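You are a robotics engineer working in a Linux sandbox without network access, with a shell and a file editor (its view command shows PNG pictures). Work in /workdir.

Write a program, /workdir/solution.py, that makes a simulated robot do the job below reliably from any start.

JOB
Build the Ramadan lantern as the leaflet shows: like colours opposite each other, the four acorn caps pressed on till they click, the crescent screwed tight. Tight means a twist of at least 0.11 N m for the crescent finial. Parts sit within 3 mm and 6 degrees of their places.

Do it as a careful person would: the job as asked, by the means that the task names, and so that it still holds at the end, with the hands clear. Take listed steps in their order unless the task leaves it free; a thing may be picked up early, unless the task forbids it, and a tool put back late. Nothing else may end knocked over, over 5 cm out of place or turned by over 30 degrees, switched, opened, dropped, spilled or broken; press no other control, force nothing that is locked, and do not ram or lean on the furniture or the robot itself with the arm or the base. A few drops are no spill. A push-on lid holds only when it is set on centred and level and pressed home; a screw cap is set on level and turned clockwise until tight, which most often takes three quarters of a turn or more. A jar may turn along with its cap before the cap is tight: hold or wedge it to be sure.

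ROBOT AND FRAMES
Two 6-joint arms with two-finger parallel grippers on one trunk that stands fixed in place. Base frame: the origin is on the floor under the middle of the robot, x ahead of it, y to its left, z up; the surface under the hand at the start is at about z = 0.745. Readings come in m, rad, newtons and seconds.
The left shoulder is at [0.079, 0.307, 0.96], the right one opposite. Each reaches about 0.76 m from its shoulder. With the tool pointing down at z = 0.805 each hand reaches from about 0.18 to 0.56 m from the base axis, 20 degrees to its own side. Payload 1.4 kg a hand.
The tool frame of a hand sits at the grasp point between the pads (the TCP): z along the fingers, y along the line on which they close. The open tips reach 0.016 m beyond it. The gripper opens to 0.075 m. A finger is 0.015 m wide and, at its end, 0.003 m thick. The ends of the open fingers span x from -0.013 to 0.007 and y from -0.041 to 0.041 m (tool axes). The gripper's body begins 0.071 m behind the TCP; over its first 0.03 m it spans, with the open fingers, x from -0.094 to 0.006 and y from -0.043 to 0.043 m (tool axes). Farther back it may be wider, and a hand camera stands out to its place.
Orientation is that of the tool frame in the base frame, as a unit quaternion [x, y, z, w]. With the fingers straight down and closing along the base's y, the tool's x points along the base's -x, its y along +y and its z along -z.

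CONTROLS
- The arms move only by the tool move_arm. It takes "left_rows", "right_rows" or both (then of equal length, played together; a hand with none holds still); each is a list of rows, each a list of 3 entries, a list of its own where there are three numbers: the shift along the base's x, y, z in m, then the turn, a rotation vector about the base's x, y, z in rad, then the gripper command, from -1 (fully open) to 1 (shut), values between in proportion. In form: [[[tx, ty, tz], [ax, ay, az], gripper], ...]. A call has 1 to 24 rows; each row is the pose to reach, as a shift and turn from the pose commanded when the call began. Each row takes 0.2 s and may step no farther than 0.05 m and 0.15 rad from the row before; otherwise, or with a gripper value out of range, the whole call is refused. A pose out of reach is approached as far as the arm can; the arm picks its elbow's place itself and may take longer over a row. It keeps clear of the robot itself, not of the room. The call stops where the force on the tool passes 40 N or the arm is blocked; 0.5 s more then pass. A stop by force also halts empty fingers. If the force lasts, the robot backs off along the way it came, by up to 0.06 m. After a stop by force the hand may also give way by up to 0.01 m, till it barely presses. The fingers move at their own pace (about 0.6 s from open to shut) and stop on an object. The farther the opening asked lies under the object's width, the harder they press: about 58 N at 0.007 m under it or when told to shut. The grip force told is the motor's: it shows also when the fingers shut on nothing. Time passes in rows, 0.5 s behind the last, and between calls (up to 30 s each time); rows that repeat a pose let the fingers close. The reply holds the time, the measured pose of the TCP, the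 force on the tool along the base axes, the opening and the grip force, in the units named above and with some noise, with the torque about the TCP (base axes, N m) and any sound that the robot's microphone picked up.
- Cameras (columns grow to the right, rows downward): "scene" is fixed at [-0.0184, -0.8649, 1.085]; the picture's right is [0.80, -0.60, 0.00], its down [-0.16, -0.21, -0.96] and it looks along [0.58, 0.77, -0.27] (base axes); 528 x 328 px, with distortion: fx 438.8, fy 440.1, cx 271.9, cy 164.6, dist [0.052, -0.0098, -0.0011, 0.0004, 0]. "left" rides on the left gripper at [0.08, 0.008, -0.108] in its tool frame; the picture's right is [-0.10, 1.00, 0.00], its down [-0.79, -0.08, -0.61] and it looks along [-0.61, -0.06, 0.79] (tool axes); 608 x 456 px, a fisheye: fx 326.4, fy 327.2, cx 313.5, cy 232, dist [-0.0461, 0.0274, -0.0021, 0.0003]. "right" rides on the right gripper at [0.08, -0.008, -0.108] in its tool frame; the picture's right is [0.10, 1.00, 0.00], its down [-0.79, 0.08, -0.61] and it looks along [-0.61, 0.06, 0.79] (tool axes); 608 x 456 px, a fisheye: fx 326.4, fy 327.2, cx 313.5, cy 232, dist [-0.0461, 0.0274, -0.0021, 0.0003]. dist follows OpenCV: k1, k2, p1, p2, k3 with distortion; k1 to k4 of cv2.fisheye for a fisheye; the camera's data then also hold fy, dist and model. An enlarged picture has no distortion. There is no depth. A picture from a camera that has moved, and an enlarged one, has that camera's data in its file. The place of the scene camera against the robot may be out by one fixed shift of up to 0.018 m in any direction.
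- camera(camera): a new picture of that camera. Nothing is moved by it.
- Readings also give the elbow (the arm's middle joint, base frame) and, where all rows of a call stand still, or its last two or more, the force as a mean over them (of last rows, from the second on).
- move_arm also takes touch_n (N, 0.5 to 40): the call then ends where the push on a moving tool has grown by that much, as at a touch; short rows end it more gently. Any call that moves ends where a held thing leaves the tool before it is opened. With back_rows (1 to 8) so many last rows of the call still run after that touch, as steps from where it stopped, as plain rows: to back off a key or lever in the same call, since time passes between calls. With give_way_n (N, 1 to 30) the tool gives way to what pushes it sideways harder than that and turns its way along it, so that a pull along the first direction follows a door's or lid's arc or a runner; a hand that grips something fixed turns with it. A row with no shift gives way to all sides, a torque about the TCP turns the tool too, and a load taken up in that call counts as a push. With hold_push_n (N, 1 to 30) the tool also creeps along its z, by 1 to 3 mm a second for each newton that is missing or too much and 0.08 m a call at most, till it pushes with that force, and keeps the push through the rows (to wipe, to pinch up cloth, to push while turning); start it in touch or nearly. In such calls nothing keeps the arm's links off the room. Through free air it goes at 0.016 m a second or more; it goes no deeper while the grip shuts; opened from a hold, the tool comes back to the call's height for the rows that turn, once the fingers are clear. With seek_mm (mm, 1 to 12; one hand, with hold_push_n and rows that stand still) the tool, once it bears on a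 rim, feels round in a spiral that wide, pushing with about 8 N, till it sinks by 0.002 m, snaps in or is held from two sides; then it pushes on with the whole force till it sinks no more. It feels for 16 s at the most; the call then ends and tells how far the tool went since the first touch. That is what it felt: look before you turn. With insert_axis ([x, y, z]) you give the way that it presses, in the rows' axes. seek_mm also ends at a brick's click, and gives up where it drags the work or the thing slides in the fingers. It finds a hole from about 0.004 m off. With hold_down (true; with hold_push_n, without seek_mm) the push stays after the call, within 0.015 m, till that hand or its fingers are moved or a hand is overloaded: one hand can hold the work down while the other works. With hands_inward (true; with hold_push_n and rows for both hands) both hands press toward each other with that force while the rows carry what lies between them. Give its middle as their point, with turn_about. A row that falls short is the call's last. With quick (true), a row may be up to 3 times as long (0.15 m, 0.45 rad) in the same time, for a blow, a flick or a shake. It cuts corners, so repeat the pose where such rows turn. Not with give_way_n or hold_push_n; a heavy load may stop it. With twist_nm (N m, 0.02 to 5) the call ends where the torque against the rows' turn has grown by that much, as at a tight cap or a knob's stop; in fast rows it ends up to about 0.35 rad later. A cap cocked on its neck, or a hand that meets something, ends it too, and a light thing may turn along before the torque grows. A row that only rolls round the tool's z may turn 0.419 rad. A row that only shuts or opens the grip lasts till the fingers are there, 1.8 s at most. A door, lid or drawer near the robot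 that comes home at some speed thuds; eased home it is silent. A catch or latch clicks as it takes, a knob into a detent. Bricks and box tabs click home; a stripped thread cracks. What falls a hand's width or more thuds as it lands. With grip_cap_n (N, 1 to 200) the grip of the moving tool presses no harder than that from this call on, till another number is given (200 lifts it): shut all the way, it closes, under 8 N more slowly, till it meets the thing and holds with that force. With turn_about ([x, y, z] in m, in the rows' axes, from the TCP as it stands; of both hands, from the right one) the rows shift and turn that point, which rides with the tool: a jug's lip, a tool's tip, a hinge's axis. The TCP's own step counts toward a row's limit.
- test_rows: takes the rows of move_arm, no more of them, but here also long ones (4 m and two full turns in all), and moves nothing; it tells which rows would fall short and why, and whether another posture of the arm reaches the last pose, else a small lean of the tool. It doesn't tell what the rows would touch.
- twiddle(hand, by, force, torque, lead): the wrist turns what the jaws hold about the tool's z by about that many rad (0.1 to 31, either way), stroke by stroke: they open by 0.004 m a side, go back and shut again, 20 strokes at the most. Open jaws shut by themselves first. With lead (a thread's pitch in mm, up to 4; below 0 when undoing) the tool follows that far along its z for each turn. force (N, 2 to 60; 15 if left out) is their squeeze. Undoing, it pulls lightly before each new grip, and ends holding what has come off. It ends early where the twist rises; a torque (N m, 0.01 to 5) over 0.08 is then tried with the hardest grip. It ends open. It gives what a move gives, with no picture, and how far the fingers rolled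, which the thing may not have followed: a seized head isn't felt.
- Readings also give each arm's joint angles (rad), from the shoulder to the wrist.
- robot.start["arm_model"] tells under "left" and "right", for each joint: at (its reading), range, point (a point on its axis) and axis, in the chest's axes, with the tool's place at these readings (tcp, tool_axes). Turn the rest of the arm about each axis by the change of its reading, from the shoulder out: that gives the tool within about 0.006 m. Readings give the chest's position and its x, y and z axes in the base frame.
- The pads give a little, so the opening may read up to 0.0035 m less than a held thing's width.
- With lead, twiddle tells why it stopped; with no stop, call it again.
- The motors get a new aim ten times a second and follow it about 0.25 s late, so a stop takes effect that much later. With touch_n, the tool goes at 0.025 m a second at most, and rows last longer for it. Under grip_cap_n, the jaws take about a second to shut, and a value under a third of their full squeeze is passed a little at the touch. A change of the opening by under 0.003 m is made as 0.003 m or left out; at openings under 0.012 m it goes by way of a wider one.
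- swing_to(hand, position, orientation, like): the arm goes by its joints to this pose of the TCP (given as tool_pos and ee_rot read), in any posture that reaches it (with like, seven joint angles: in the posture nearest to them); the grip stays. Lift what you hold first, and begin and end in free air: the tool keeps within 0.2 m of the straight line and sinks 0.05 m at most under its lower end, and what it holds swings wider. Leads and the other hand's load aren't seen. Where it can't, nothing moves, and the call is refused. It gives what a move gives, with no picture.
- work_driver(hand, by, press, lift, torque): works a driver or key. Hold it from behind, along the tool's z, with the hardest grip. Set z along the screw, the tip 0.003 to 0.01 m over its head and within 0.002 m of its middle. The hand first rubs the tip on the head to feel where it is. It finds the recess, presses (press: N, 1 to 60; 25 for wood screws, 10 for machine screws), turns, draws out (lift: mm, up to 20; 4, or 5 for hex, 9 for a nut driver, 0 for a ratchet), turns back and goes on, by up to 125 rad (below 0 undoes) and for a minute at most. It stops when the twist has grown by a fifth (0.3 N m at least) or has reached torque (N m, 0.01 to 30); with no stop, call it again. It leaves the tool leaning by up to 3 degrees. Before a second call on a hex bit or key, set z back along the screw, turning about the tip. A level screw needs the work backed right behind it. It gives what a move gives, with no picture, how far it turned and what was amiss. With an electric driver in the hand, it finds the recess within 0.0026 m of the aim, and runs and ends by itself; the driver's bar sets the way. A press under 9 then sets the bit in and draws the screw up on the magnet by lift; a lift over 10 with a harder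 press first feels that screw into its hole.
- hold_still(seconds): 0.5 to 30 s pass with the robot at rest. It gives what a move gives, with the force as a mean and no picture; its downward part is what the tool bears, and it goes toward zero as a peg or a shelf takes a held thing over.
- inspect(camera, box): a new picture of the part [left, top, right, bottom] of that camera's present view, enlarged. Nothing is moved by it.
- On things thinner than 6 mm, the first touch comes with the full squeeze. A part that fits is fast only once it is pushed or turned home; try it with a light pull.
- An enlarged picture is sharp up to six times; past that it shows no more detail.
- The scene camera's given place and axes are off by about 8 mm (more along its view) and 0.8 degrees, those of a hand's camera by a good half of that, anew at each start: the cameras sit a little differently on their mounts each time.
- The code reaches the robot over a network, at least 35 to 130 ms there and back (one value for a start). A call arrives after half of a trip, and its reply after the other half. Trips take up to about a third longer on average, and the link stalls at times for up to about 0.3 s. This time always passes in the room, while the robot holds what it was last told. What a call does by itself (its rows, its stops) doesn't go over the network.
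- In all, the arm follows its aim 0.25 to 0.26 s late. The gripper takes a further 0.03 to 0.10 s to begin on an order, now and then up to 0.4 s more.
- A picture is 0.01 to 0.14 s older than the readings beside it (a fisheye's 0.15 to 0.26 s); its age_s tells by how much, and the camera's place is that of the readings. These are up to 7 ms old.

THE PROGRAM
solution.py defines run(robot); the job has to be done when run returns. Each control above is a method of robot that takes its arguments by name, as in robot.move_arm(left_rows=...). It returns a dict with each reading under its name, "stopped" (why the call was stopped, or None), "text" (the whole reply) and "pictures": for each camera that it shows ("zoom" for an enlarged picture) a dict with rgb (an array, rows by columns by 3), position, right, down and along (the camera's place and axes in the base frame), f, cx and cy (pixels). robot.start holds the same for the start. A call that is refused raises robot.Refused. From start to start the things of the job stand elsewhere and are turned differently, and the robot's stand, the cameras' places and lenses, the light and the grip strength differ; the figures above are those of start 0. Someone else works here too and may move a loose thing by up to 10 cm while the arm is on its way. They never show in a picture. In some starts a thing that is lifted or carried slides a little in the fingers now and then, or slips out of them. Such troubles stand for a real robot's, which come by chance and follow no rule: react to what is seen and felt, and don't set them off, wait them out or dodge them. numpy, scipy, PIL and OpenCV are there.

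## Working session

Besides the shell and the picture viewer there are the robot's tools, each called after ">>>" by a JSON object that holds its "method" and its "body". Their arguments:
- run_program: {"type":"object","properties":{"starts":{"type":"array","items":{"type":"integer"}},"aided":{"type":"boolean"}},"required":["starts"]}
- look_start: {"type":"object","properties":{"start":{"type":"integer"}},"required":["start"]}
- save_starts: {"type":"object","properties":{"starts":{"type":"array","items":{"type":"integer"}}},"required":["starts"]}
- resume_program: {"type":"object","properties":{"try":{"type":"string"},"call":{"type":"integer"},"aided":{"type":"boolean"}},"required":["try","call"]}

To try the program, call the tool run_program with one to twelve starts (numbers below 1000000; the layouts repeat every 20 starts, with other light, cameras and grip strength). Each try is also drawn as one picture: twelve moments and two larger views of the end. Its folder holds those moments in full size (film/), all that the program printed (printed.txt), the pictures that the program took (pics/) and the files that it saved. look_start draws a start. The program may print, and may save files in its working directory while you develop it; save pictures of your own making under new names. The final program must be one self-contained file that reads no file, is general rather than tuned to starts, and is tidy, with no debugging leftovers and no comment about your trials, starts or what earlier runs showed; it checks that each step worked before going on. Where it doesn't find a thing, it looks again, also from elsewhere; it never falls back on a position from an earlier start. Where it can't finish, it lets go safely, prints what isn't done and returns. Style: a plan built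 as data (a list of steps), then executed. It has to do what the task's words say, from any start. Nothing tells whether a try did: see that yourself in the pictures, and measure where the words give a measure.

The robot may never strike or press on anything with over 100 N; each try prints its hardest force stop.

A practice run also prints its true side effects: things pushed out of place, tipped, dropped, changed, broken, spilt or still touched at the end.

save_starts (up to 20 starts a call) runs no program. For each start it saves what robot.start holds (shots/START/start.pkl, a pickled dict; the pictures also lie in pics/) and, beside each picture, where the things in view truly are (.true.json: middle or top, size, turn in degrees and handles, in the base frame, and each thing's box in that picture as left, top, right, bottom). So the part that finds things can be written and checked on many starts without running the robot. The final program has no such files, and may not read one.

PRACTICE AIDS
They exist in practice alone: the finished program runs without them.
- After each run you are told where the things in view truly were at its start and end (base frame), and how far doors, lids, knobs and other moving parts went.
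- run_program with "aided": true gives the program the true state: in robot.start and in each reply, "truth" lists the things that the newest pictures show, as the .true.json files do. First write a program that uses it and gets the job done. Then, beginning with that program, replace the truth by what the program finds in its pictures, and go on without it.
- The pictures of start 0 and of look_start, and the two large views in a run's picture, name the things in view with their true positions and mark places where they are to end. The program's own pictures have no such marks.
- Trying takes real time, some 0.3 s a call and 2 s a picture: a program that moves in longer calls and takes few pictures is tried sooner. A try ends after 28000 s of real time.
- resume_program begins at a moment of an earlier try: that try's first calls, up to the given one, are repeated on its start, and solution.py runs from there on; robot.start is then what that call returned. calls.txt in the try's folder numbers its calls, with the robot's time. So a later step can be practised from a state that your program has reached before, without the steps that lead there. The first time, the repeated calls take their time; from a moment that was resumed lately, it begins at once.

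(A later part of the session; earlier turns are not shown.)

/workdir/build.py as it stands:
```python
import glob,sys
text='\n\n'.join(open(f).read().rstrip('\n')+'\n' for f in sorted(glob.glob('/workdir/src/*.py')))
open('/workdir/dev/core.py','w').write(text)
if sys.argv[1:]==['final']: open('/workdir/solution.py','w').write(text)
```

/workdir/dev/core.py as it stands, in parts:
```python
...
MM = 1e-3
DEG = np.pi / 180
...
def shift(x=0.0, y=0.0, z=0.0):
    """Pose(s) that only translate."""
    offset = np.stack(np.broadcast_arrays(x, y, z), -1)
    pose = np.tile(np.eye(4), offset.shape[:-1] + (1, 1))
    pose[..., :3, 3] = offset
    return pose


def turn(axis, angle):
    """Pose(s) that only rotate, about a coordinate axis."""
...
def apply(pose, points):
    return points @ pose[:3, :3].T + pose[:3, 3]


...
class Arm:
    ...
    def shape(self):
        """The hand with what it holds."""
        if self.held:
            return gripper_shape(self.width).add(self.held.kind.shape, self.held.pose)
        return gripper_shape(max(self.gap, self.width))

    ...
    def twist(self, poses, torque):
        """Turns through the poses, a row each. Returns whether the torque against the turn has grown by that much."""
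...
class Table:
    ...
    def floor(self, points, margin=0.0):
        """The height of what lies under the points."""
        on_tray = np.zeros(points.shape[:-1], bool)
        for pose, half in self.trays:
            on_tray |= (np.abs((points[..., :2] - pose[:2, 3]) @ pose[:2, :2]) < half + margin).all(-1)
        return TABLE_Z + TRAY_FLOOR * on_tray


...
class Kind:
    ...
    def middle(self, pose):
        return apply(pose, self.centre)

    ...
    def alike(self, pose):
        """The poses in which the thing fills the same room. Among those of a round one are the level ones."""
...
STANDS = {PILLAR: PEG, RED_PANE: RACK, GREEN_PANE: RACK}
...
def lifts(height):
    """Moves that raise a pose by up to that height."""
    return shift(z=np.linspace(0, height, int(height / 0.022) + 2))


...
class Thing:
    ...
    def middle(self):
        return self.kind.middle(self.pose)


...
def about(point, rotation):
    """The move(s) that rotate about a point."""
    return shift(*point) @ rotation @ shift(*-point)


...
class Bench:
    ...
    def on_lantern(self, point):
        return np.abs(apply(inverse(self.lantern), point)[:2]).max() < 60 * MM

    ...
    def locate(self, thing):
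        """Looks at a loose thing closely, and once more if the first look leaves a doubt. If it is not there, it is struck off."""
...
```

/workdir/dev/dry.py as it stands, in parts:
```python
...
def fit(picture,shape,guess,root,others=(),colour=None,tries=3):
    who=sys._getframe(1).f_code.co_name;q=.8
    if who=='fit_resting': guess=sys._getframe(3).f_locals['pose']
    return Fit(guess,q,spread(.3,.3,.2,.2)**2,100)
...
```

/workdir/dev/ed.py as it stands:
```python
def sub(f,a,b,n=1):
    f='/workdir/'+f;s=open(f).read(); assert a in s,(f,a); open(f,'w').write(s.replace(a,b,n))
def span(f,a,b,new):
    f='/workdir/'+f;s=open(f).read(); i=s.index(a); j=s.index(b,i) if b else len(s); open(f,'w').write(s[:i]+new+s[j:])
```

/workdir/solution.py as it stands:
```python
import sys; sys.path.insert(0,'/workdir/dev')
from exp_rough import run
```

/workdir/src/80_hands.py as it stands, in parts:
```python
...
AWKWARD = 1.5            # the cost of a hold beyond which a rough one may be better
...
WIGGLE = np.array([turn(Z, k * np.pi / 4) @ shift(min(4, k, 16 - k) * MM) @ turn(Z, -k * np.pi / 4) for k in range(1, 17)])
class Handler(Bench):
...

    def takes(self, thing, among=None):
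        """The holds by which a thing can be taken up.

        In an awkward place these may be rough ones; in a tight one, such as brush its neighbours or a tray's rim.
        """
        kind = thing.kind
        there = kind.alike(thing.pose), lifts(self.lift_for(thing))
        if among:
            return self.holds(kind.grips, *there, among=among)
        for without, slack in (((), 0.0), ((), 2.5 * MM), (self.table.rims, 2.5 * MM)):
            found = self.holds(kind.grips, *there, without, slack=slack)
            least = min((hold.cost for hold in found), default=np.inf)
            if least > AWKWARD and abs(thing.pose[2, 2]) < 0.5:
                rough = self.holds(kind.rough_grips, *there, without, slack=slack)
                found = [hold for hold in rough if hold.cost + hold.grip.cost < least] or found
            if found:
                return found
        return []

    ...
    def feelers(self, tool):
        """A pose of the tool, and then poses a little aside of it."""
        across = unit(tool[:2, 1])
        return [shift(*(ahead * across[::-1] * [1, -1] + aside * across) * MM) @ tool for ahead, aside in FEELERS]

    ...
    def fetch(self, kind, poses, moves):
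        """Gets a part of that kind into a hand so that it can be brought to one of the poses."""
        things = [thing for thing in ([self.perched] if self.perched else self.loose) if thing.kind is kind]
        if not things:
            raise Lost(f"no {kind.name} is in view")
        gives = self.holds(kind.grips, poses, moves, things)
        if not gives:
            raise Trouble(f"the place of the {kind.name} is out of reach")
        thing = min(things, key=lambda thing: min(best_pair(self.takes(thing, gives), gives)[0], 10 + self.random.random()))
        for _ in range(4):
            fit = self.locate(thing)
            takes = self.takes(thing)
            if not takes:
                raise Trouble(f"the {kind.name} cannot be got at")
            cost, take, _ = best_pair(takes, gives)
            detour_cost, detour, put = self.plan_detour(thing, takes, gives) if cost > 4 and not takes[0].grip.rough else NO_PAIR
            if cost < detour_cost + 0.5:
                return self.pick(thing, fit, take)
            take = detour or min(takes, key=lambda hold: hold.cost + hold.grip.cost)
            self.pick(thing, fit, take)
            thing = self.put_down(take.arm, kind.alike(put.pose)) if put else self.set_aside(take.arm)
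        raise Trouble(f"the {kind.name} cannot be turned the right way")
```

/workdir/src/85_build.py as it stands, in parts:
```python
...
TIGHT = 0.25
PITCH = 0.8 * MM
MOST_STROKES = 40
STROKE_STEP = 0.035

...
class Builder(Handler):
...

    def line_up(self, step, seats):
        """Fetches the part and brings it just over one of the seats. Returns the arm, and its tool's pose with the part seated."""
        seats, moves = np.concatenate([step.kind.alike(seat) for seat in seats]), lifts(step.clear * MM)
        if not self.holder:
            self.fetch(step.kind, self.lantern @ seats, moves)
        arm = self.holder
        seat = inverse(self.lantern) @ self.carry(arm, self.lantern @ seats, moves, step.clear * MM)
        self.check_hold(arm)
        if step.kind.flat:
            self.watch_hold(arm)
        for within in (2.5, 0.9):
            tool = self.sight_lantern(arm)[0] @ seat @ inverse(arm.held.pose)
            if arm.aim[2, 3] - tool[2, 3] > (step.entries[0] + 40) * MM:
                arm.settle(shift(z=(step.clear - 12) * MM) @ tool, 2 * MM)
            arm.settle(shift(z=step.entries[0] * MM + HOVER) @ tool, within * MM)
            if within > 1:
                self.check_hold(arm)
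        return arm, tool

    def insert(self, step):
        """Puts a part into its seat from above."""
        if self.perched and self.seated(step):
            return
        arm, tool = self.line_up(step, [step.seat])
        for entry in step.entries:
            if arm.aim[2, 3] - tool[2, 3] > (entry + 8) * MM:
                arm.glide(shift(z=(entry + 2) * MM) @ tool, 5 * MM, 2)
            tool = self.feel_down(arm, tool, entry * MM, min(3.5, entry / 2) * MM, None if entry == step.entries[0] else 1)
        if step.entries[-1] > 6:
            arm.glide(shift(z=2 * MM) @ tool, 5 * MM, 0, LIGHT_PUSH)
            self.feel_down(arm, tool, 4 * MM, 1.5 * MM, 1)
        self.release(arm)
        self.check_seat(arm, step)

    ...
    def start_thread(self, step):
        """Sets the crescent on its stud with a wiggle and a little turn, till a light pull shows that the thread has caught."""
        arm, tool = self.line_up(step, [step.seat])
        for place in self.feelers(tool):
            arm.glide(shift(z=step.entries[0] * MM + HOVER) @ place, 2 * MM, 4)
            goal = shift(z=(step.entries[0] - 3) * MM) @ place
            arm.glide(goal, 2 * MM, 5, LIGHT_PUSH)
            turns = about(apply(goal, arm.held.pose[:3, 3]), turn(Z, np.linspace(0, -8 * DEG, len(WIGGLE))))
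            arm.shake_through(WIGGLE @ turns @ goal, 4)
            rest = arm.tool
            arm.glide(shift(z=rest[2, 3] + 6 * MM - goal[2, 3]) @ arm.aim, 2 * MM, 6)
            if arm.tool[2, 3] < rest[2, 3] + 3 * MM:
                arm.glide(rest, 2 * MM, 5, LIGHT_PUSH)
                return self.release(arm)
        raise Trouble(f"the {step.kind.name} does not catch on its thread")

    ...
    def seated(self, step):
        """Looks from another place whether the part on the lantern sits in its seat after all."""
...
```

```bash
cd /workdir && export OMP_NUM_THREADS=1 OPENBLAS_NUM_THREADS=1 && python3 build.py && (python3 dev/dry.py 031_start33 > /tmp/d33.txt 2>&1 & python3 dev/dry.py 031_start38 > /tmp/d38.txt 2>&1; wait); grep -n "^15 " /tmp/d33.txt; awk '/^15 /,/^16 /' /tmp/d33.txt | cut -c1-200 | head -50; echo ------; awk '/^17 /,/^18 /' /tmp/d38.txt | cut -c1-200 | head -30; cat src/40_arm.py
```

```text
53:15 press acorn cap 3 onto its rod 3.0s 733
15 press acorn cap 3 onto its rod 3.0s 733
 > grasp acorn cap right at [ 0.271 -0.053  0.757] tilt -10 head -0 cost 0.55
 > put_down [ 0.38  -0.37   0.752]
 > carry tilt 5 head -30 room 0.71
 > grasp acorn cap right at [ 0.33  -0.11   0.754] tilt 0 head 60 cost 1.21
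 > put_down [ 0.39  -0.38   0.752]
 > carry tilt -0 head -0 room 0.63
 > grasp acorn cap right at [ 0.38  -0.38   0.749] tilt -0 head 0 cost 1.36
 > put_down [ 0.39  -0.38   0.752]
 > carry tilt -0 head -0 room 0.63
 > grasp acorn cap right at [ 0.38  -0.38   0.749] tilt -0 head 0 cost 1.36
 > put_down [ 0.39  -0.38   0.752]
 > carry tilt -0 head -0 room 0.63
16 press acorn cap 4 onto its rod 5.6s 860
------
17 set the dome into the collar 0.6s 919
 > grasp crescent right at [ 0.425 -0.417  0.756] tilt 30 head -34 cost 0.54
 > carry tilt -70 head -78 room 0.26
18 screw the crescent onto the dome 0.4s 949
# ---------------------------------------------------------------------------- arms

FRICTION_BAND = np.array([6, 17, -12, 10, 11, 9]) * 1e-3
USUAL_LAG = np.array([0, 0.3, 3, -2, 0, 0]) * 1e-3
ROWS_PER_CALL = 24
UP, NO_PUSH = np.array([0.0, 0.0, 1.0]), np.zeros(3)


class Arm:
    """One arm with its camera. It is commanded by joint angles and steered by true poses of the tool."""

    def __init__(self, robot, name):
        self.robot, self.name = robot, name
        self.side = 1 if name == "right" else -1
        self.shoulder = shift(SHOULDER_X, -self.side * SHOULDER_Y, SHOULDER_Z)
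        self.note(robot.start)
        self.lens = robot.start["pictures"][name]
        self.model = ArmModel(self.shoulder, inverse(self.nominal(self.joints)) @ camera_pose(self.lens))
        self.goal = self.command = self.joints
        self.command_known = False
        self.gap = FULL_GAP
        self.lag = USUAL_LAG
        self.push = NO_PUSH
        self.weight, self.weight_at = 0.0, np.zeros(3)
        self.wood = USUAL_WOOD
        self.heard = ""
        self.held = None         # the part in the hand, with its pose in the tool's frame
        self.grip = None         # how it was taken
        self.way_out = None      # while the hand is down among things: the height at which it is free again

    def nominal(self, joints):
        """The tool pose as the robot itself reckons it."""
        return self.shoulder @ joint_frames(joints)[-1]

    def note(self, reply):
        """Keeps a reply's readings; the tool's position makes the rounded joint angles finer."""
        q = reply[f"{self.name}_joint angles"]
        joints = np.array([self.side * q[0], q[1], q[3], q[4], self.side * (q[5] - np.pi / 2), self.side * q[6]])
        places = self.nominal(joints + np.vstack([np.zeros(6), 1e-5 * np.eye(6)]))[:, :3, 3]
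        slopes = (places[1:] - places[0]).T / 1e-5
        miss = reply[f"{self.name}_tool_pos"] - places[0]
        self.joints = joints + slopes.T @ np.linalg.solve(slopes @ slopes.T + 0.1 * np.eye(3), miss)
        self.width = reply[f"{self.name}_grip_width"]
        self.reply = reply

    @property
    def tool(self):
        return self.model.tool(self.joints, self.command - self.joints)

    @property
    def aim(self):
        """The pose at which the tool is meant to be."""
        return self.model.tool(self.goal)

    @property
    def shape(self):
        """The hand with what it holds."""
        if self.held:
            return gripper_shape(self.width).add(self.held.kind.shape, self.held.pose)
        return gripper_shape(max(self.gap, self.width))

    def take_command(self):
        """Makes the robot's commanded pose a known one, at the arm's present posture. Needs free air."""
        pose = self.nominal(self.joints)
        try:
            reply = self.robot.swing_to(hand=self.name, position=pose[:3, 3].tolist(),
                                        orientation=Rotation.from_matrix(pose[:3, :3]).as_quat().tolist())
        except self.robot.Refused:
            return
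        self.goal = self.command = self.joints
        self.command_known = not reply["stopped"]
        self.note(reply)

    def play(self, commands, **options):
        """Sends joint commands, one a row. Returns why the robot stopped, or None."""
        grip = float(np.clip(1 - 2 * self.gap / FULL_GAP, -1, 1))
        for first in range(0, len(commands), ROWS_PER_CALL):
            batch = np.array(commands[first:first + ROWS_PER_CALL])
            changes = difference(self.nominal(batch), self.nominal(self.command))
            rows = [[change[:3].tolist(), change[3:].tolist(), grip] for change in changes]
            self.note(self.robot.move_arm(**{f"{self.name}_rows": rows}, **options))
            self.heard += str(self.reply.get("heard", ""))
            short = "out of reach" in self.reply["text"]
            stop = self.reply["stopped"] or ("it fell short" if short and np.abs(batch[-1] - self.joints).max() > 0.04 else None)
            self.command_known &= not (stop or short)
            self.command = batch[-1]
            if stop:
                self.goal = self.command = self.joints
                return stop
        return None

    def follow(self, postures, push=NO_PUSH, swing=0.0):
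        """Goes through the postures, a row each, bearing the load and pushing with a force."""
        lead = strain_for(postures, self.weight * UP, self.weight_at) + strain_for(postures, push, np.zeros(3))
        self.goal = postures[-1]
        stop = self.play(postures + lead + swing - self.lag)
        if stop:
            raise Trouble(f"the {self.name} arm was stopped: {stop}")

    def travel(self, postures, speed=1.0):
        """A brisk move through free air, in rows as long as is allowed, easing in and out."""
        corners = np.vstack([self.goal, postures])
        fine = np.vstack([corners[:1]] + [np.linspace(a, b, 13)[1:] for a, b in zip(corners, corners[1:])])
        poses = self.nominal(fine)
        steps = difference(poses[1:], poses[:-1])
        effort = np.maximum(np.linalg.norm(steps[:, :3], axis=1) / 0.044, np.linalg.norm(steps[:, 3:], axis=1) / 0.13)
        done = np.r_[0, np.cumsum(effort / speed + 1e-9)]
        shares = np.r_[0.5, np.ones(max(0, int(np.ceil(done[-1] - 1.2)))), 0.5, 0.2]
        marks = np.cumsum(shares) / shares.sum() * done[-1]
        self.follow(np.stack([np.interp(marks, done, fine[:, j]) for j in range(6)], 1))

    def shake_through(self, poses, rest=0, push=None):
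        """Follows the poses, a row each, and stays on the last for some rows more. The push changes gradually.

        The commands swing to and fro across the joints' friction, so that no joint sticks short of its goal.
        """
        postures = self.model.joints(np.concatenate([poses, np.repeat(poses[-1:], rest + 1, 0)]))
        if joint_room(postures).min() < -0.01:
            raise Trouble(f"a pose is out of the {self.name} arm's reach")
        swing = np.r_[np.full(len(poses), 1.25), np.linspace(1.3, 0.6, rest), 0]
        swing = np.outer(swing * (-1) ** np.arange(len(swing))[::-1], FRICTION_BAND)
        swing += 0.5 * np.abs(FRICTION_BAND) * np.tanh(np.diff(postures, axis=0, prepend=[self.goal]) / 0.003)
        before, self.push = self.push, self.push if push is None else push
        ramp = (np.arange(1, len(swing) + 1) / max(1, np.linalg.norm(self.push - before) / 1.5)).clip(max=1)
        self.follow(postures, before + np.outer(ramp, self.push - before), swing)

    def glide(self, goal, step=5 * MM, rest=7, push=NO_PUSH):
        """An exact move on a straight line."""
        change = difference(goal, self.aim)
        count = max(np.linalg.norm(change[:3]) / step, np.linalg.norm(change[3:]) / min(0.08, 8 * step),
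                    np.linalg.norm(push - self.push) / 1.5 - rest)
        self.shake_through(between(self.aim, goal, int(count) + 1), rest, push)

    def settle(self, goal, within=1.0 * MM, step=8 * MM):
        """Brings the tool to a pose in free air, and learns how far the joints rest from their commands."""
        for _ in range(3):
            self.glide(goal, step, rest=8)
            off, late = difference(self.tool, goal)[:3], self.joints - self.goal
            if off[2] > 11 * MM:
                self.lag = USUAL_LAG
                raise Lost(f"something is under the {self.name} hand")
            self.lag = (self.lag + 0.15 * late + 0.6 * (late - late.clip(-0.006, 0.006))).clip(-0.018, 0.018)
            if np.linalg.norm(off * [1, 1, 0.5]) < within:
                return

    def twist(self, poses, torque):
        """Turns through the poses, a row each. Returns whether the torque against the turn has grown by that much."""
        postures = self.model.joints(poses)
        lead = strain_for(postures, self.push, np.zeros(3))
        lead += 0.7 * np.abs(FRICTION_BAND) * np.tanh(np.diff(postures, axis=0, prepend=postures[:1]) / 0.001)
        self.goal = postures[-1]
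        stop = self.play(postures + lead - self.lag, twist_nm=torque)
        if stop and "twist" not in stop and "torque" not in stop:
            raise Trouble(f"the {self.name} arm was stopped: {stop}")
        return bool(stop)

    def relax(self):
        """Takes all push off the tool, where it stands."""
        self.goal, self.push = self.joints, NO_PUSH
        self.play(np.linspace(self.command, self.joints, int(np.abs(self.joints - self.command).max() / 0.03) + 2)[1:])

    def set_gap(self, gap, rows=1):
        self.gap = float(np.clip(gap, 0, FULL_GAP))
        self.play([self.command] * rows)

    def look(self, points=None):
        """A picture; given world points, an enlarged one of the part of the view that holds them."""
        if points is None:
            shot = self.robot.camera(camera=self.name)["pictures"][self.name]
        else:
            pixels = Picture(self.lens, self.model, self.joints, 0.0, self.gap).project(points)
            size = np.array(self.lens["rgb"].shape[1::-1])
            low, high = pixels.min(0).clip(0, size), pixels.max(0).clip(0, size)
            half = np.clip((high - low).max() / 2, 60, 200)
            centre = ((low + high) / 2).clip(half, size - half)
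            box = np.r_[centre - half, centre + half].astype(int).tolist()
            shot = self.robot.inspect(camera=self.name, box=box)["pictures"]["zoom"]
        joints = solve_joints(inverse(self.shoulder) @ camera_pose(shot) @ inverse(self.model.nominal_mount))
        picture = Picture(shot, self.model, joints, self.command - joints, self.width, self.wood)
        if points is None:
            self.wood = picture.measure_wood()
        return picture

    def viewpoint(self, target, distance, heading, tilt, lean=0.0, above=10 * DEG):
        """Tool pose(s) that show the target at that distance and that angle above the middle of the picture."""
        frame = tool_frame(heading, tilt, lean)
        sight = self.model.mount @ turn(X, above) @ shift(z=distance)
        return shift(*target) @ frame @ shift(*-np.moveaxis(sight[..., :3, 3], -1, 0))

    def bearing(self, point):
        """The direction from the shoulder to a point."""
        return np.arctan2(point[1] - self.shoulder[1, 3], point[0] - self.shoulder[0, 3])
```

```bash
cd /workdir && export OMP_NUM_THREADS=1 OPENBLAS_NUM_THREADS=1 && cat src/10_kin.py | sed -n 1,105p && sed -e 's/out.append(f.{i}:{e}.);pass/out.append(f"{i}:{e}");import traceback;traceback.print_exc();tb=e.__traceback__\n            while tb.tb_next: tb=tb.tb_next\n            print(np.round(tb.tb_frame.f_locals.get("postures",0),2))/' dev/dry.py > /tmp/dryx.py && python3 /tmp/dryx.py 031_start38 2>&1 | tail -45 | cut -c1-160
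```

```text
# ---------------------------------------------------------------------------- kinematics

SHOULDER_X, SHOULDER_Y, SHOULDER_Z = 0.06, 0.3, 0.96
JOINT_AXES = (Z, Y, Y, Y, X, Z)
LINKS = ((0.02, 0, 0), (0, 0, 0.264), (-0.06, 0, 0.245), (0, 0, 0.074), (0, 0, 0), (0.044, 0, 0.1663))
JOINT_LOW = np.array([-1.9, -1.536, 0.035, -1.536, -1.536, -2.06])
JOINT_HIGH = np.array([1.9, 2.06, 3.05, 1.536, 1.536, 2.06])
JOINT_MIDDLE = np.array([0.0, 0.5, 1.5, 1.0, 0.0, 0.0])
JOINT_STIFFNESS = np.array([80.0, 80.0, 80.0, 10.0, 10.0, 10.0])
LINK_MASSES = ((1, 1.25, (0, 0, 0.132)), (2, 0.9, (-0.05, 0, 0.125)), (3, 0.45, (0, 0, 0.055)),
               (4, 0.35, (0, 0, 0.005)), (5, 0.46, (0.012, 0, 0.099)))


def joint_frames(joints):
    """The frames behind each of the six joints, and the tool's, relative to the shoulder."""
    frames, pose = [], np.eye(4)
    for index, (axis, link) in enumerate(zip(JOINT_AXES, LINKS)):
        frames.append(pose @ turn(axis, joints[..., index]))
        pose = frames[-1] @ shift(*link)
    return frames + [pose]


def solve_joints(tool):
    """Joint angles for tool pose(s) relative to the shoulder; NaN where the arm is too short."""
    wrist = (tool @ shift(*-np.array(LINKS[5])))[..., :3, 3]
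    swing = np.arctan2(wrist[..., 1], wrist[..., 0])
    local = turn(Z, -swing) @ tool
    pitch = np.arctan2(local[..., 0, 2], local[..., 2, 2]) % (2 * np.pi)
    out = np.hypot(wrist[..., 0], wrist[..., 1]) - LINKS[0][0] - LINKS[3][2] * np.sin(pitch)
    up = wrist[..., 2] - LINKS[3][2] * np.cos(pitch)
    upper, fore = LINKS[1][2], np.linalg.norm(LINKS[2])
    cosine = (out ** 2 + up ** 2 - upper ** 2 - fore ** 2) / (2 * upper * fore)
    bend = np.arccos(np.where(np.abs(cosine) < 1, cosine, np.nan))
    lift = np.arctan2(out, up) - np.arctan2(fore * np.sin(bend), upper + fore * np.cos(bend))
    elbow = bend - np.arctan2(LINKS[2][0], LINKS[2][2])
    return np.stack([swing, lift, elbow, pitch - lift - elbow, -np.arcsin(local[..., 1, 2].clip(-1, 1)),
                     np.arctan2(local[..., 1, 0], local[..., 1, 1])], -1)


def joint_room(joints):
    """How far (rad) postures are from a joint limit or a stretched elbow; negative if out of reach."""
    room = np.minimum(joints - JOINT_LOW, JOINT_HIGH - joints).min(-1)
    return np.nan_to_num(np.minimum(room, 0.5 * (joints[..., 2] - 0.55)), nan=-1.0)


def gravity_torques(joints):
    frames = joint_frames(joints)
    torques = np.zeros(joints.shape)
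    for link, mass, centre in LINK_MASSES:
        place = (frames[link] @ shift(*centre))[..., :3, 3]
        for j in range(link + 1):
            lever, axis = place - frames[j][..., :3, 3], frames[j][..., :3, JOINT_AXES[j]]
            torques[..., j] += 9.81 * mass * (axis[..., 0] * lever[..., 1] - axis[..., 1] * lever[..., 0])
    return torques


def strain_for(joints, force, point):
    """How far the commands have to pass the joints for a point of the tool to push with that force."""
    *frames, tool = joint_frames(joints)
    place = (tool @ shift(*point))[..., :3, 3]
    levers = [np.cross(frame[..., :3, axis], place - frame[..., :3, 3]) for frame, axis in zip(frames, JOINT_AXES)]
    return np.stack([(lever * force).sum(-1) for lever in levers], -1) / JOINT_STIFFNESS


class ArmModel:
    """Where the tool and its camera truly are, given the motors' readings.

    The rows of `errors` are the joints' zero offsets, gain errors, play and sag under torque, the
    misplacement of the arm's stand and that of the camera on the hand.
    """
    USUAL = 1e-3 * np.array([[0, 0, 0, 0, 0, 0], [0, -5.7, -5.3, -3.6, 3.8, -0.3], [3.0, 2.4, 3.3, 1.0, 4.9, 2.8],
                             [0, 1.0, 0.7, 4.0, -2.2, 0], [0, 0, 0, 0, 0, 0], [0, 0, 0, 0, 0, 0]])
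    SPREAD = 1e-3 * np.array([[35, 35, 35, 35, 35, 35], [1.5, 2.5, 3, 2, 2, 0.7], [0.5, 2, 2, 1, 0.8, 0.7],
                              [0.5, 0.8, 0.8, 2.4, 1.8, 1.7], [25, 25, 2.5, 8, 6, 40], [3.6, 3.6, 4.2, 5.5, 5.5, 5.5]])
    PLAY_TORQUE = 0.17

    def __init__(self, shoulder, nominal_mount, errors=USUAL):
        self.shoulder, self.nominal_mount, self.errors = shoulder, nominal_mount, errors
        self.stand = nudged(shoulder, errors[4])
        self.mount = nudged(nominal_mount, errors[5])

    def with_errors(self, errors):
        return ArmModel(self.shoulder, self.nominal_mount, errors)

    def joint_errors(self, joints, strain=0.0):
        offset, gain, play, sag = self.errors[:4]
        torque = gravity_torques(joints) + JOINT_STIFFNESS * strain
        return offset + gain * (joints - JOINT_MIDDLE) - play * np.tanh(torque / self.PLAY_TORQUE) - sag * torque

    def tool(self, joints, strain=0.0):
        """The true tool pose; strain is the commanded joint angles less the measured ones."""
        return self.stand @ joint_frames(joints + self.joint_errors(joints, strain))[-1]

    def frames(self, joints):
        """Roughly where the frames behind the joints and that of the tool are."""
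        return self.stand @ np.array(joint_frames(joints + self.errors[0]))

    def joints(self, tool):
        """The readings at which the tool truly has the given pose(s)."""
        true = solve_joints(inverse(self.stand) @ tool)
        return true - self.joint_errors(true - self.errors[0])

    def room(self, tool):
        """Roughly how much room the joints have at the given pose(s) of the tool."""
        return joint_room(solve_joints(inverse(self.stand) @ tool) - self.errors[0])
 > put_down [ 0.385 -0.292  0.757]
 > carry tilt 5 head -60 room 0.70
 > grasp acorn cap right at [ 0.39  -0.3    0.754] tilt -20 head -60 cost 0.88
 > carry tilt 70 head 72 room 0.30
 > grasp acorn cap right at [ 0.316 -0.074  0.869] tilt 0 head 63 cost 0.59
 > carry tilt -0 head 147 room 0.43
 > on pin [0.2, -0.0, 4.6, -0.1, -0.0, 135.0]
 > clasp acorn cap right tilt 0 head 147 cost 0.66 yaw 135 z 111.5
15 press acorn cap 3 onto its rod 7.9s 786
 > grasp acorn cap right at [ 0.299 -0.455  0.757] tilt 0 head 16 cost 0.71
 > put_down [ 0.39  -0.29   0.757]
 > carry tilt -0 head 90 room 0.63
 > grasp acorn cap right at [ 0.39  -0.3    0.754] tilt -20 head -90 cost 0.87
 > carry tilt 70 head 72 room 0.30
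 > on pin [-0.0, 0.2, 4.6, 0.0, -0.0, 60.1]
 > clasp acorn cap right tilt 0 head 57 cost 0.66 yaw 45 z 111.5
16 press acorn cap 4 onto its rod 3.5s 885
 > grasp dome right at [ 0.497 -0.425  0.787] tilt 30 head -0 cost 0.70
 > carry tilt 30 head 12 room 0.65
17 set the dome into the collar 0.6s 919
 > grasp crescent right at [ 0.425 -0.417  0.756] tilt 30 head -34 cost 0.54
 > carry tilt -70 head -78 room 0.26
[[ 0.32  0.46  2.08  0.34 -1.21  1.8 ]
 [ 0.32  0.45  2.1   0.29 -1.21  1.84]
 [ 0.33  0.43  2.13  0.25 -1.2   1.88]
 [ 0.32  0.42  2.15  0.23 -1.2   1.89]
 [ 0.31  0.41  2.16  0.22 -1.2   1.89]
 [ 0.31  0.42  2.16  0.21 -1.2   1.9 ]
 [ 0.31  0.42  2.16  0.18 -1.2   1.93]
 [ 0.32  0.41  2.18  0.13 -1.19  1.98]
 [ 0.33  0.4   2.2   0.07 -1.18  2.03]
 [ 0.33  0.38  2.23  0.02 -1.18  2.07]
 [ 0.33  0.37  2.26 -0.02 -1.17  2.09]
 [ 0.33  0.36  2.28 -0.03 -1.17  2.1 ]
 [ 0.32  0.36  2.28 -0.04 -1.17  2.1 ]
 [ 0.32  0.36  2.29 -0.06 -1.17  2.12]
 [ 0.32  0.35  2.3  -0.1  -1.16  2.15]
 [ 0.33  0.34  2.32 -0.13 -1.15  2.18]
 [ 0.33  0.34  2.32 -0.13 -1.15  2.18]
 [ 0.33  0.34  2.32 -0.13 -1.15  2.18]
 [ 0.33  0.34  2.32 -0.13 -1.15  2.18]
 [ 0.33  0.34  2.32 -0.13 -1.15  2.18]
 [ 0.33  0.34  2.32 -0.13 -1.15  2.18]]
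18 screw the crescent onto the dome 0.5s 949
031_start38 [ 0.347 -0.026] cpu 34 sim 949 ["18:a pose is out of the right arm's reach"]
```

```bash
cd /workdir && export OMP_NUM_THREADS=1 OPENBLAS_NUM_THREADS=1 && cat > /tmp/e1.py <<'EOF'
from ed import *
H,B='src/80_hands.py','src/85_build.py'
sub(H,'def takes(self, thing, among=None):','def takes(self, thing, among=None, awkward=AWKWARD):')
sub(H,'if least > AWKWARD and','if least >= awkward and')
sub(H,'''        for _ in range(4):
            fit = self.locate(thing)
            takes = self.takes(thing)
''','''        for moved in range(4):
            fit = self.locate(thing)
            takes = self.takes(thing, awkward=np.inf if moved else AWKWARD)
''')
sub(B,'''    def line_up(self, step, seats):
        """Fetches the part and brings it just over one of the seats. Returns the arm, and its tool's pose with the part seated."""
        seats, moves = np.concatenate([step.kind.alike(seat) for seat in seats]), lifts(step.clear * MM)
''','''    def line_up(self, step, seats, twist=0.0):
        """Fetches the part and brings it just over one of the seats, so that the hand can still turn it clockwise by the twist.

        Returns the arm, and its tool's pose with the part seated.
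        """
        seats = np.concatenate([step.kind.alike(seat) for seat in seats])
        moves = np.concatenate([lifts(step.clear * MM), [about(self.lantern[:3, 3], turn(Z, -twist))]])
''')
sub(B,'''        arm, tool = self.line_up(step, [step.seat])
        for place in self.feelers(tool):''','''        arm, tool = self.line_up(step, [step.seat], FIRST_TURN)
        for place in self.feelers(tool):''')
sub(B,'np.linspace(0, -8 * DEG, len(WIGGLE))','np.linspace(0, -FIRST_TURN, len(WIGGLE))')
sub(B,'PITCH = 0.8 * MM\n','PITCH = 0.8 * MM\nFIRST_TURN = 8 * DEG\n')
sub('dev/dry.py',"guess=sys._getframe(3).f_locals['pose']","guess=sys._getframe(3).f_locals['pose'];k=sys._getframe(3).f_locals['kind'];guess=guess if B[0].on_lantern(k.middle(guess)) or guess[2,2]>.99 and k in STANDS else shift(z=B[0].table.floor(k.middle(guess))-apply(guess,k.shape.corners)[:,2].min())@guess")
EOF
PYTHONPATH=dev python3 /tmp/e1.py && python3 build.py && (python3 dev/dry.py 031_start33 031_start31 031_start30 031_start37 031_start25 031_start34 > /tmp/d33.txt 2>&1 & python3 dev/dry.py 031_start38 031_start39 031_start40 031_start23 031_start35 031_start36 > /tmp/d38.txt 2>&1; wait); cat /tmp/d33.txt /tmp/d38.txt | cut -c1-220
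```

```text
031_start33 [0.379 0.083] cpu 35 sim 1112 []
031_start31 [0.359 0.085] cpu 35 sim 1024 []
031_start30 [0.345 0.012] cpu 34 sim 938 []
031_start37 [0.334 0.043] cpu 38 sim 990 []
031_start25 [ 0.355 -0.018] cpu 37 sim 1015 []
031_start34 [0.353 0.03 ] cpu 39 sim 982 []
031_start38 [ 0.347 -0.026] cpu 41 sim 1171 []
031_start39 [0.342 0.052] cpu 38 sim 1054 []
031_start40 [ 0.356 -0.019] cpu 38 sim 1012 []
031_start23 [ 0.339 -0.003] cpu 38 sim 957 []
031_start35 [0.344 0.004] cpu 40 sim 1014 []
031_start36 [0.352 0.019] cpu 42 sim 1041 []
```

```bash
cd /workdir && cat build.py dev/harness.py dev/fresh.py
```

```text
import glob,sys
text='\n\n'.join(open(f).read().rstrip('\n')+'\n' for f in sorted(glob.glob('/workdir/src/*.py')))
open('/workdir/dev/core.py','w').write(text)
if sys.argv[1:]==['final']: open('/workdir/solution.py','w').write(text)
"""dev harness: logs, overlays, state pickles for resume"""
import sys; sys.path.insert(0,'/workdir/dev')
from dv import *
import core, os, traceback
LOG=None;NOW=[0.0];CALLS=[]
def log(*a):
    global LOG
    if LOG is None: LOG=open('log.txt','a')
    print('%6.1f'%NOW[0],*a,file=LOG,flush=True)
class Rec:
    def __init__(s,r): s._r=r;s.start=r.start;s.Refused=r.Refused;NOW[0]=r.start.get('t',0)
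    def __getattr__(s,n):
        f=getattr(s._r,n)
        def g(**k):
            try: r=f(**k)
            except s.Refused as e: log('REFUSED',n,e);raise
            NOW[0]=r.get('t',NOW[0]);NC[0]+=1
            std=('stopped','text','t','pictures','arm_model','truth','chest position','chest axes')
            ex={a:b for a,b in r.items() if a not in std and not a.startswith(('left_','right_')) and 'joints allow' not in a}
            if n not in('camera','inspect') and (r.get('stopped') or ex): log('  !',n,r.get('stopped'),ex)
            return r
        return g
def mmdeg(d): return np.round(np.r_[d[:3]*1e3,np.degrees(d[3:])],1).tolist()
NF=[0];FITS=[]
_fit=core.fit_shape
def name_of(shape):
    for k in (BASE,)+LARGEST_FIRST:
        if k.shape is shape or (len(k.shape.creases)==len(shape.creases) and len(k.shape.blocks)==len(shape.blocks)): return k.name.split()[-1]
    return 'lantern'
def note_fit(who,f,picture,shape,guess,others,extra=''):
    d=difference(f.pose,guess)
    if who in('check_hold','watch_hold'): T=inverse(picture.tool);d=difference(T@f.pose,T@guess)
    log('   fit%03d'%NF[0],who,name_of(shape),'q%.2f n%d s%.1f'%(f.quality,f.count,f.surprise),mmdeg(d),extra)
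    os.makedirs('fits',exist_ok=True)
    cv2.imwrite('fits/%03d.jpg'%NF[0],label(draw(picture,[(shape,f.pose)],others=others),'%d %s %s %.2f'%(NF[0],who,name_of(shape),f.quality))[...,::-1])
def fit_logged(picture,shape,guess,root,others=(),colour=None,tries=3):
    f=_fit(picture,shape,guess,root,others,colour,tries);FITS.append((f,picture,shape,guess,others));del FITS[:-40]
    return f
core.fit_shape=fit_logged
_lk=core.likeliest
def lk(picture,shape,guess,roots,others=(),colour=None,drops=()):
    n0=[e[0] for e in FITS]
    f=_lk(picture,shape,guess,roots,others,colour,drops);who=sys._getframe(1).f_code.co_name;NF[0]+=1
    new=[e[0] for e in FITS if not any(e[0] is x for x in n0)];near=new[0]
    note_fit(who,f,picture,shape,guess,others,('FAR ' if f is not near else '')+' '.join('%.2f'%x.quality for x in new))
    keep(who,picture,shape,guess,roots,others,colour)
    return f
core.likeliest=lk
def keep(who,p,*rest):
    os.makedirs('fits',exist_ok=True)
    P(open('fits/%03d.pkl'%NF[0],'wb')).dump((who,NC[0],{k:v for k,v in p.shot.items() if k!='rgb'},p.tool,p.camera,p.wood,p.gripper)+rest)
def load_fit(run,n):
    who,nc,shot,tool,camera,wood,gripper,*rest=load_state(f'/workdir/runs/{run}/fits/{n:03d}.pkl',None)
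    p=Picture.__new__(Picture);p.shot,p.tool,p.camera,p.wood,p.gripper=shot,tool,camera,wood,gripper
    for f in glob.glob(f'/workdir/runs/{run}/pics/*.json'):
        j=json.load(open(f))
        if np.allclose(j.get('position',[9]*3),shot['position'],atol=2e-4) and abs(j['cx']-shot['cx'])<.2 and abs(j['f']-shot['f'])<.2: p.rgb=cv2.imread(f[:-5]+'.png')[...,::-1].copy();break
    return (who,p,*rest)
_ex=Bench.examine
def ex(s,arm,kind,pose,others,anew=False):
    del FITS[:]
    try: return _ex(s,arm,kind,pose,others,anew)
    finally:
        if FITS: f,p,sh,g,o=max(FITS,key=lambda e:e[0].merit());NF[0]+=1;note_fit('examine',f,p,sh,pose,o);keep('examine',p,kind,pose,o)
Bench.examine=ex
NC=[0]
_play=Arm.play
def play(s,commands,**o):
    r=_play(s,commands,**o);R=s.reply
    CALLS.append((NOW[0],s.name,s.command,s.joints,s.lag,R[s.name+'_ft_force'],R[s.name+'_moment'],s.width))
    who=[sys._getframe(i).f_code.co_name for i in (1,2,3,4,5)]
    if 'travel' not in who:
        w=[x for x in who if x not in('shake_through','glide','follow')][0]
        sw=strain_for(s.joints,UP,s.weight_at);wt=s.weight-(sw@(s.joints-s.goal+s.lag-USUAL_LAG))/(sw@sw)
        log('     %-11s n%-2d off'%(w,len(commands)),mmdeg(difference(s.tool,s.aim)),'z %.1f'%(s.tool[2,3]*1e3-745),'F',R[s.name+'_ft_force'],'w %.1f'%(s.width*1e3),('M %s'%R[s.name+'_moment'] if w in('twist','stroke','relax') else ''),'W %.2f'%wt if s.weight and w=='settle' else '')
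    return r
Arm.play=play
def wrap(cls,name,fmt):
    f=getattr(cls,name)
    def g(s,*a,**k):
        log(' >',name,fmt(s,*a,**k));return f(s,*a,**k)
    setattr(cls,name,g)
def tl(T): return 'tilt %.0f head %.0f'%(np.degrees(np.arctan2(-T[2,0],-T[2,2])),np.degrees(np.arctan2(-T[0,1],T[1,1])))
wrap(Handler,'put_down',lambda s,arm,p:f'{p[0][:3,3]}')
wrap(Builder,'drag',lambda s,t,p:f'{t.arm.name} {t.pose[:2,3]} {np.degrees(yaw_of(t.pose)):.0f} -> {drawn(t.pose,p)[0][:2,3]} {np.degrees(yaw_of(drawn(t.pose,p)[0])):.0f}')
_ts=Bench.take_stock;NS=[0]
def ts(s,survey):
    NS[0]+=1;P(open('survey%d.pkl'%NS[0],'wb')).dump(([(p.shot,p.joints,p.strain,p.wood,p.tool,p.camera) for p in survey.pictures],s.lantern,s.built))
    _ts(s,survey);log(' stock',s.lantern[:2,3],[(t.kind.name.split()[-1],*np.round(t.middle[:2]*1e3).astype(int).tolist())+(('lying',) if t.pose[2,2]<.9 and t.kind not in (CAP,CRESCENT) else ()) for t in s.loose])
Bench.take_stock=ts
KINDS={k.name:k for k in (BASE,LEAFLET)+LARGEST_FIRST}
class P(pickle.Pickler):
    def persistent_id(s,o):
        if isinstance(o,Rec): return ('robot',)
        if isinstance(o,Kind): return ('kind',o.name)
        if isinstance(o,Shape):
            for n,k in KINDS.items():
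                if k.shape is o: return ('shape',n)
def load_state(f,robot):
    class U(pickle.Unpickler):
        def persistent_load(s,p): return robot if p[0]=='robot' else KINDS[p[1]] if p[0]=='kind' else KINDS[p[1]].shape
    b=U(open(f,'rb')).load()
    if isinstance(b,Builder):
        b.__dict__.setdefault('whim',0.0);b.table.__dict__.setdefault('leaflets',[p for s,p in b.fixtures if len(s.creases) and s.corners[:,2].max()>.2])
    return b
core.print=lambda *a:(log('SAID',*a),print(*a))
_carry=Handler.carry
def carry(s,arm,*a):
    r=_carry(s,arm,*a);log(' > carry',tl(arm.aim),'room %.2f'%joint_room(arm.goal));return r
Handler.carry=carry
wrap(Handler,'grasp',lambda s,th,d,take:f'{th.kind.name} {take.arm.name} at {th.middle} {tl(take.tool)} cost {take.cost:.2f}')
wrap(Handler,'clasp',lambda s,h,k,_:f'{k.name} {h.arm.name} {tl(h.tool)} cost {h.cost:.2f} yaw {np.degrees(yaw_of(inverse(s.lantern)@h.pose)):.0f} z {h.pose[2,3]*1e3-745:.1f}')
_sp=Builder.stands_on_pin
def sp(s,step):
    r=_sp(s,step)
    if r is not None: log(' > on pin',mmdeg(difference(r,step.seat)))
    return r
Builder.stands_on_pin=sp
def dev_run(robot,resume=None,until=99,strict=True,hook=None):
    robot=Rec(robot);first=0
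    if isinstance(resume,list):
        t=robot.start['t'];c=[(abs(float(l.split()[0])-t),f,int(l.split()[2])) for f in [f'/workdir/runs/{r}/log.txt' for r in resume] for l in open(f) if l.split()[1:2]==['STEP']]
        _,f,n=min(c);resume=f.split('/')[-2]+'/state%02d.pkl'%n;print('resuming',resume)
    if resume:
        b=load_state('/workdir/runs/'+resume,robot);first=int(resume[-6:-4])
        for a in b.arms: a.note(robot.start)
    else: b=Builder(robot)
    if hook: hook(b)
    try:
        for i,step in list(enumerate(PLAN))[first:until]:
            P(open('state%02d.pkl'%i,'wb')).dump(b);log('STEP',i,step.text);t0=time.process_time()
            if strict: step.action(b,step)
            else: b.carry_out(step)
        i+=1;P(open('state%02d.pkl'%i,'wb')).dump(b);log('STEP',i,'end');print('done')
        if i==len(PLAN): b.stand_back()
    except Trouble as e:
        log('TROUBLE',e);print('step',i,step.text,':',e)
    finally: pickle.dump(CALLS,open('calls.pkl','wb'))
    return b
def load_pics(run,n=1):
    L,lantern,built=load_state(f'/workdir/runs/{run}/survey{n}.pkl',None);out=[]
    for shot,joints,strain,wood,tool,camera in L:
        p=Picture.__new__(Picture);p.shot,p.joints,p.strain,p.wood,p.tool,p.camera=shot,joints,strain,wood,tool,camera;p.rgb=np.asarray(shot['rgb']);p.gripper=gripper_shape(NARROW_GAP,camera=False);out.append(p)
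    return out,lantern,built
"""fresh.py UNTIL [loose]"""
import sys,subprocess
subprocess.run(['python3','/workdir/build.py'])
open('/workdir/solution.py','w').write(f"import sys; sys.path.insert(0,'/workdir/dev')\nfrom harness import *\ndef run(robot): dev_run(robot,until={sys.argv[1]},strict={len(sys.argv)<3})\n")
```

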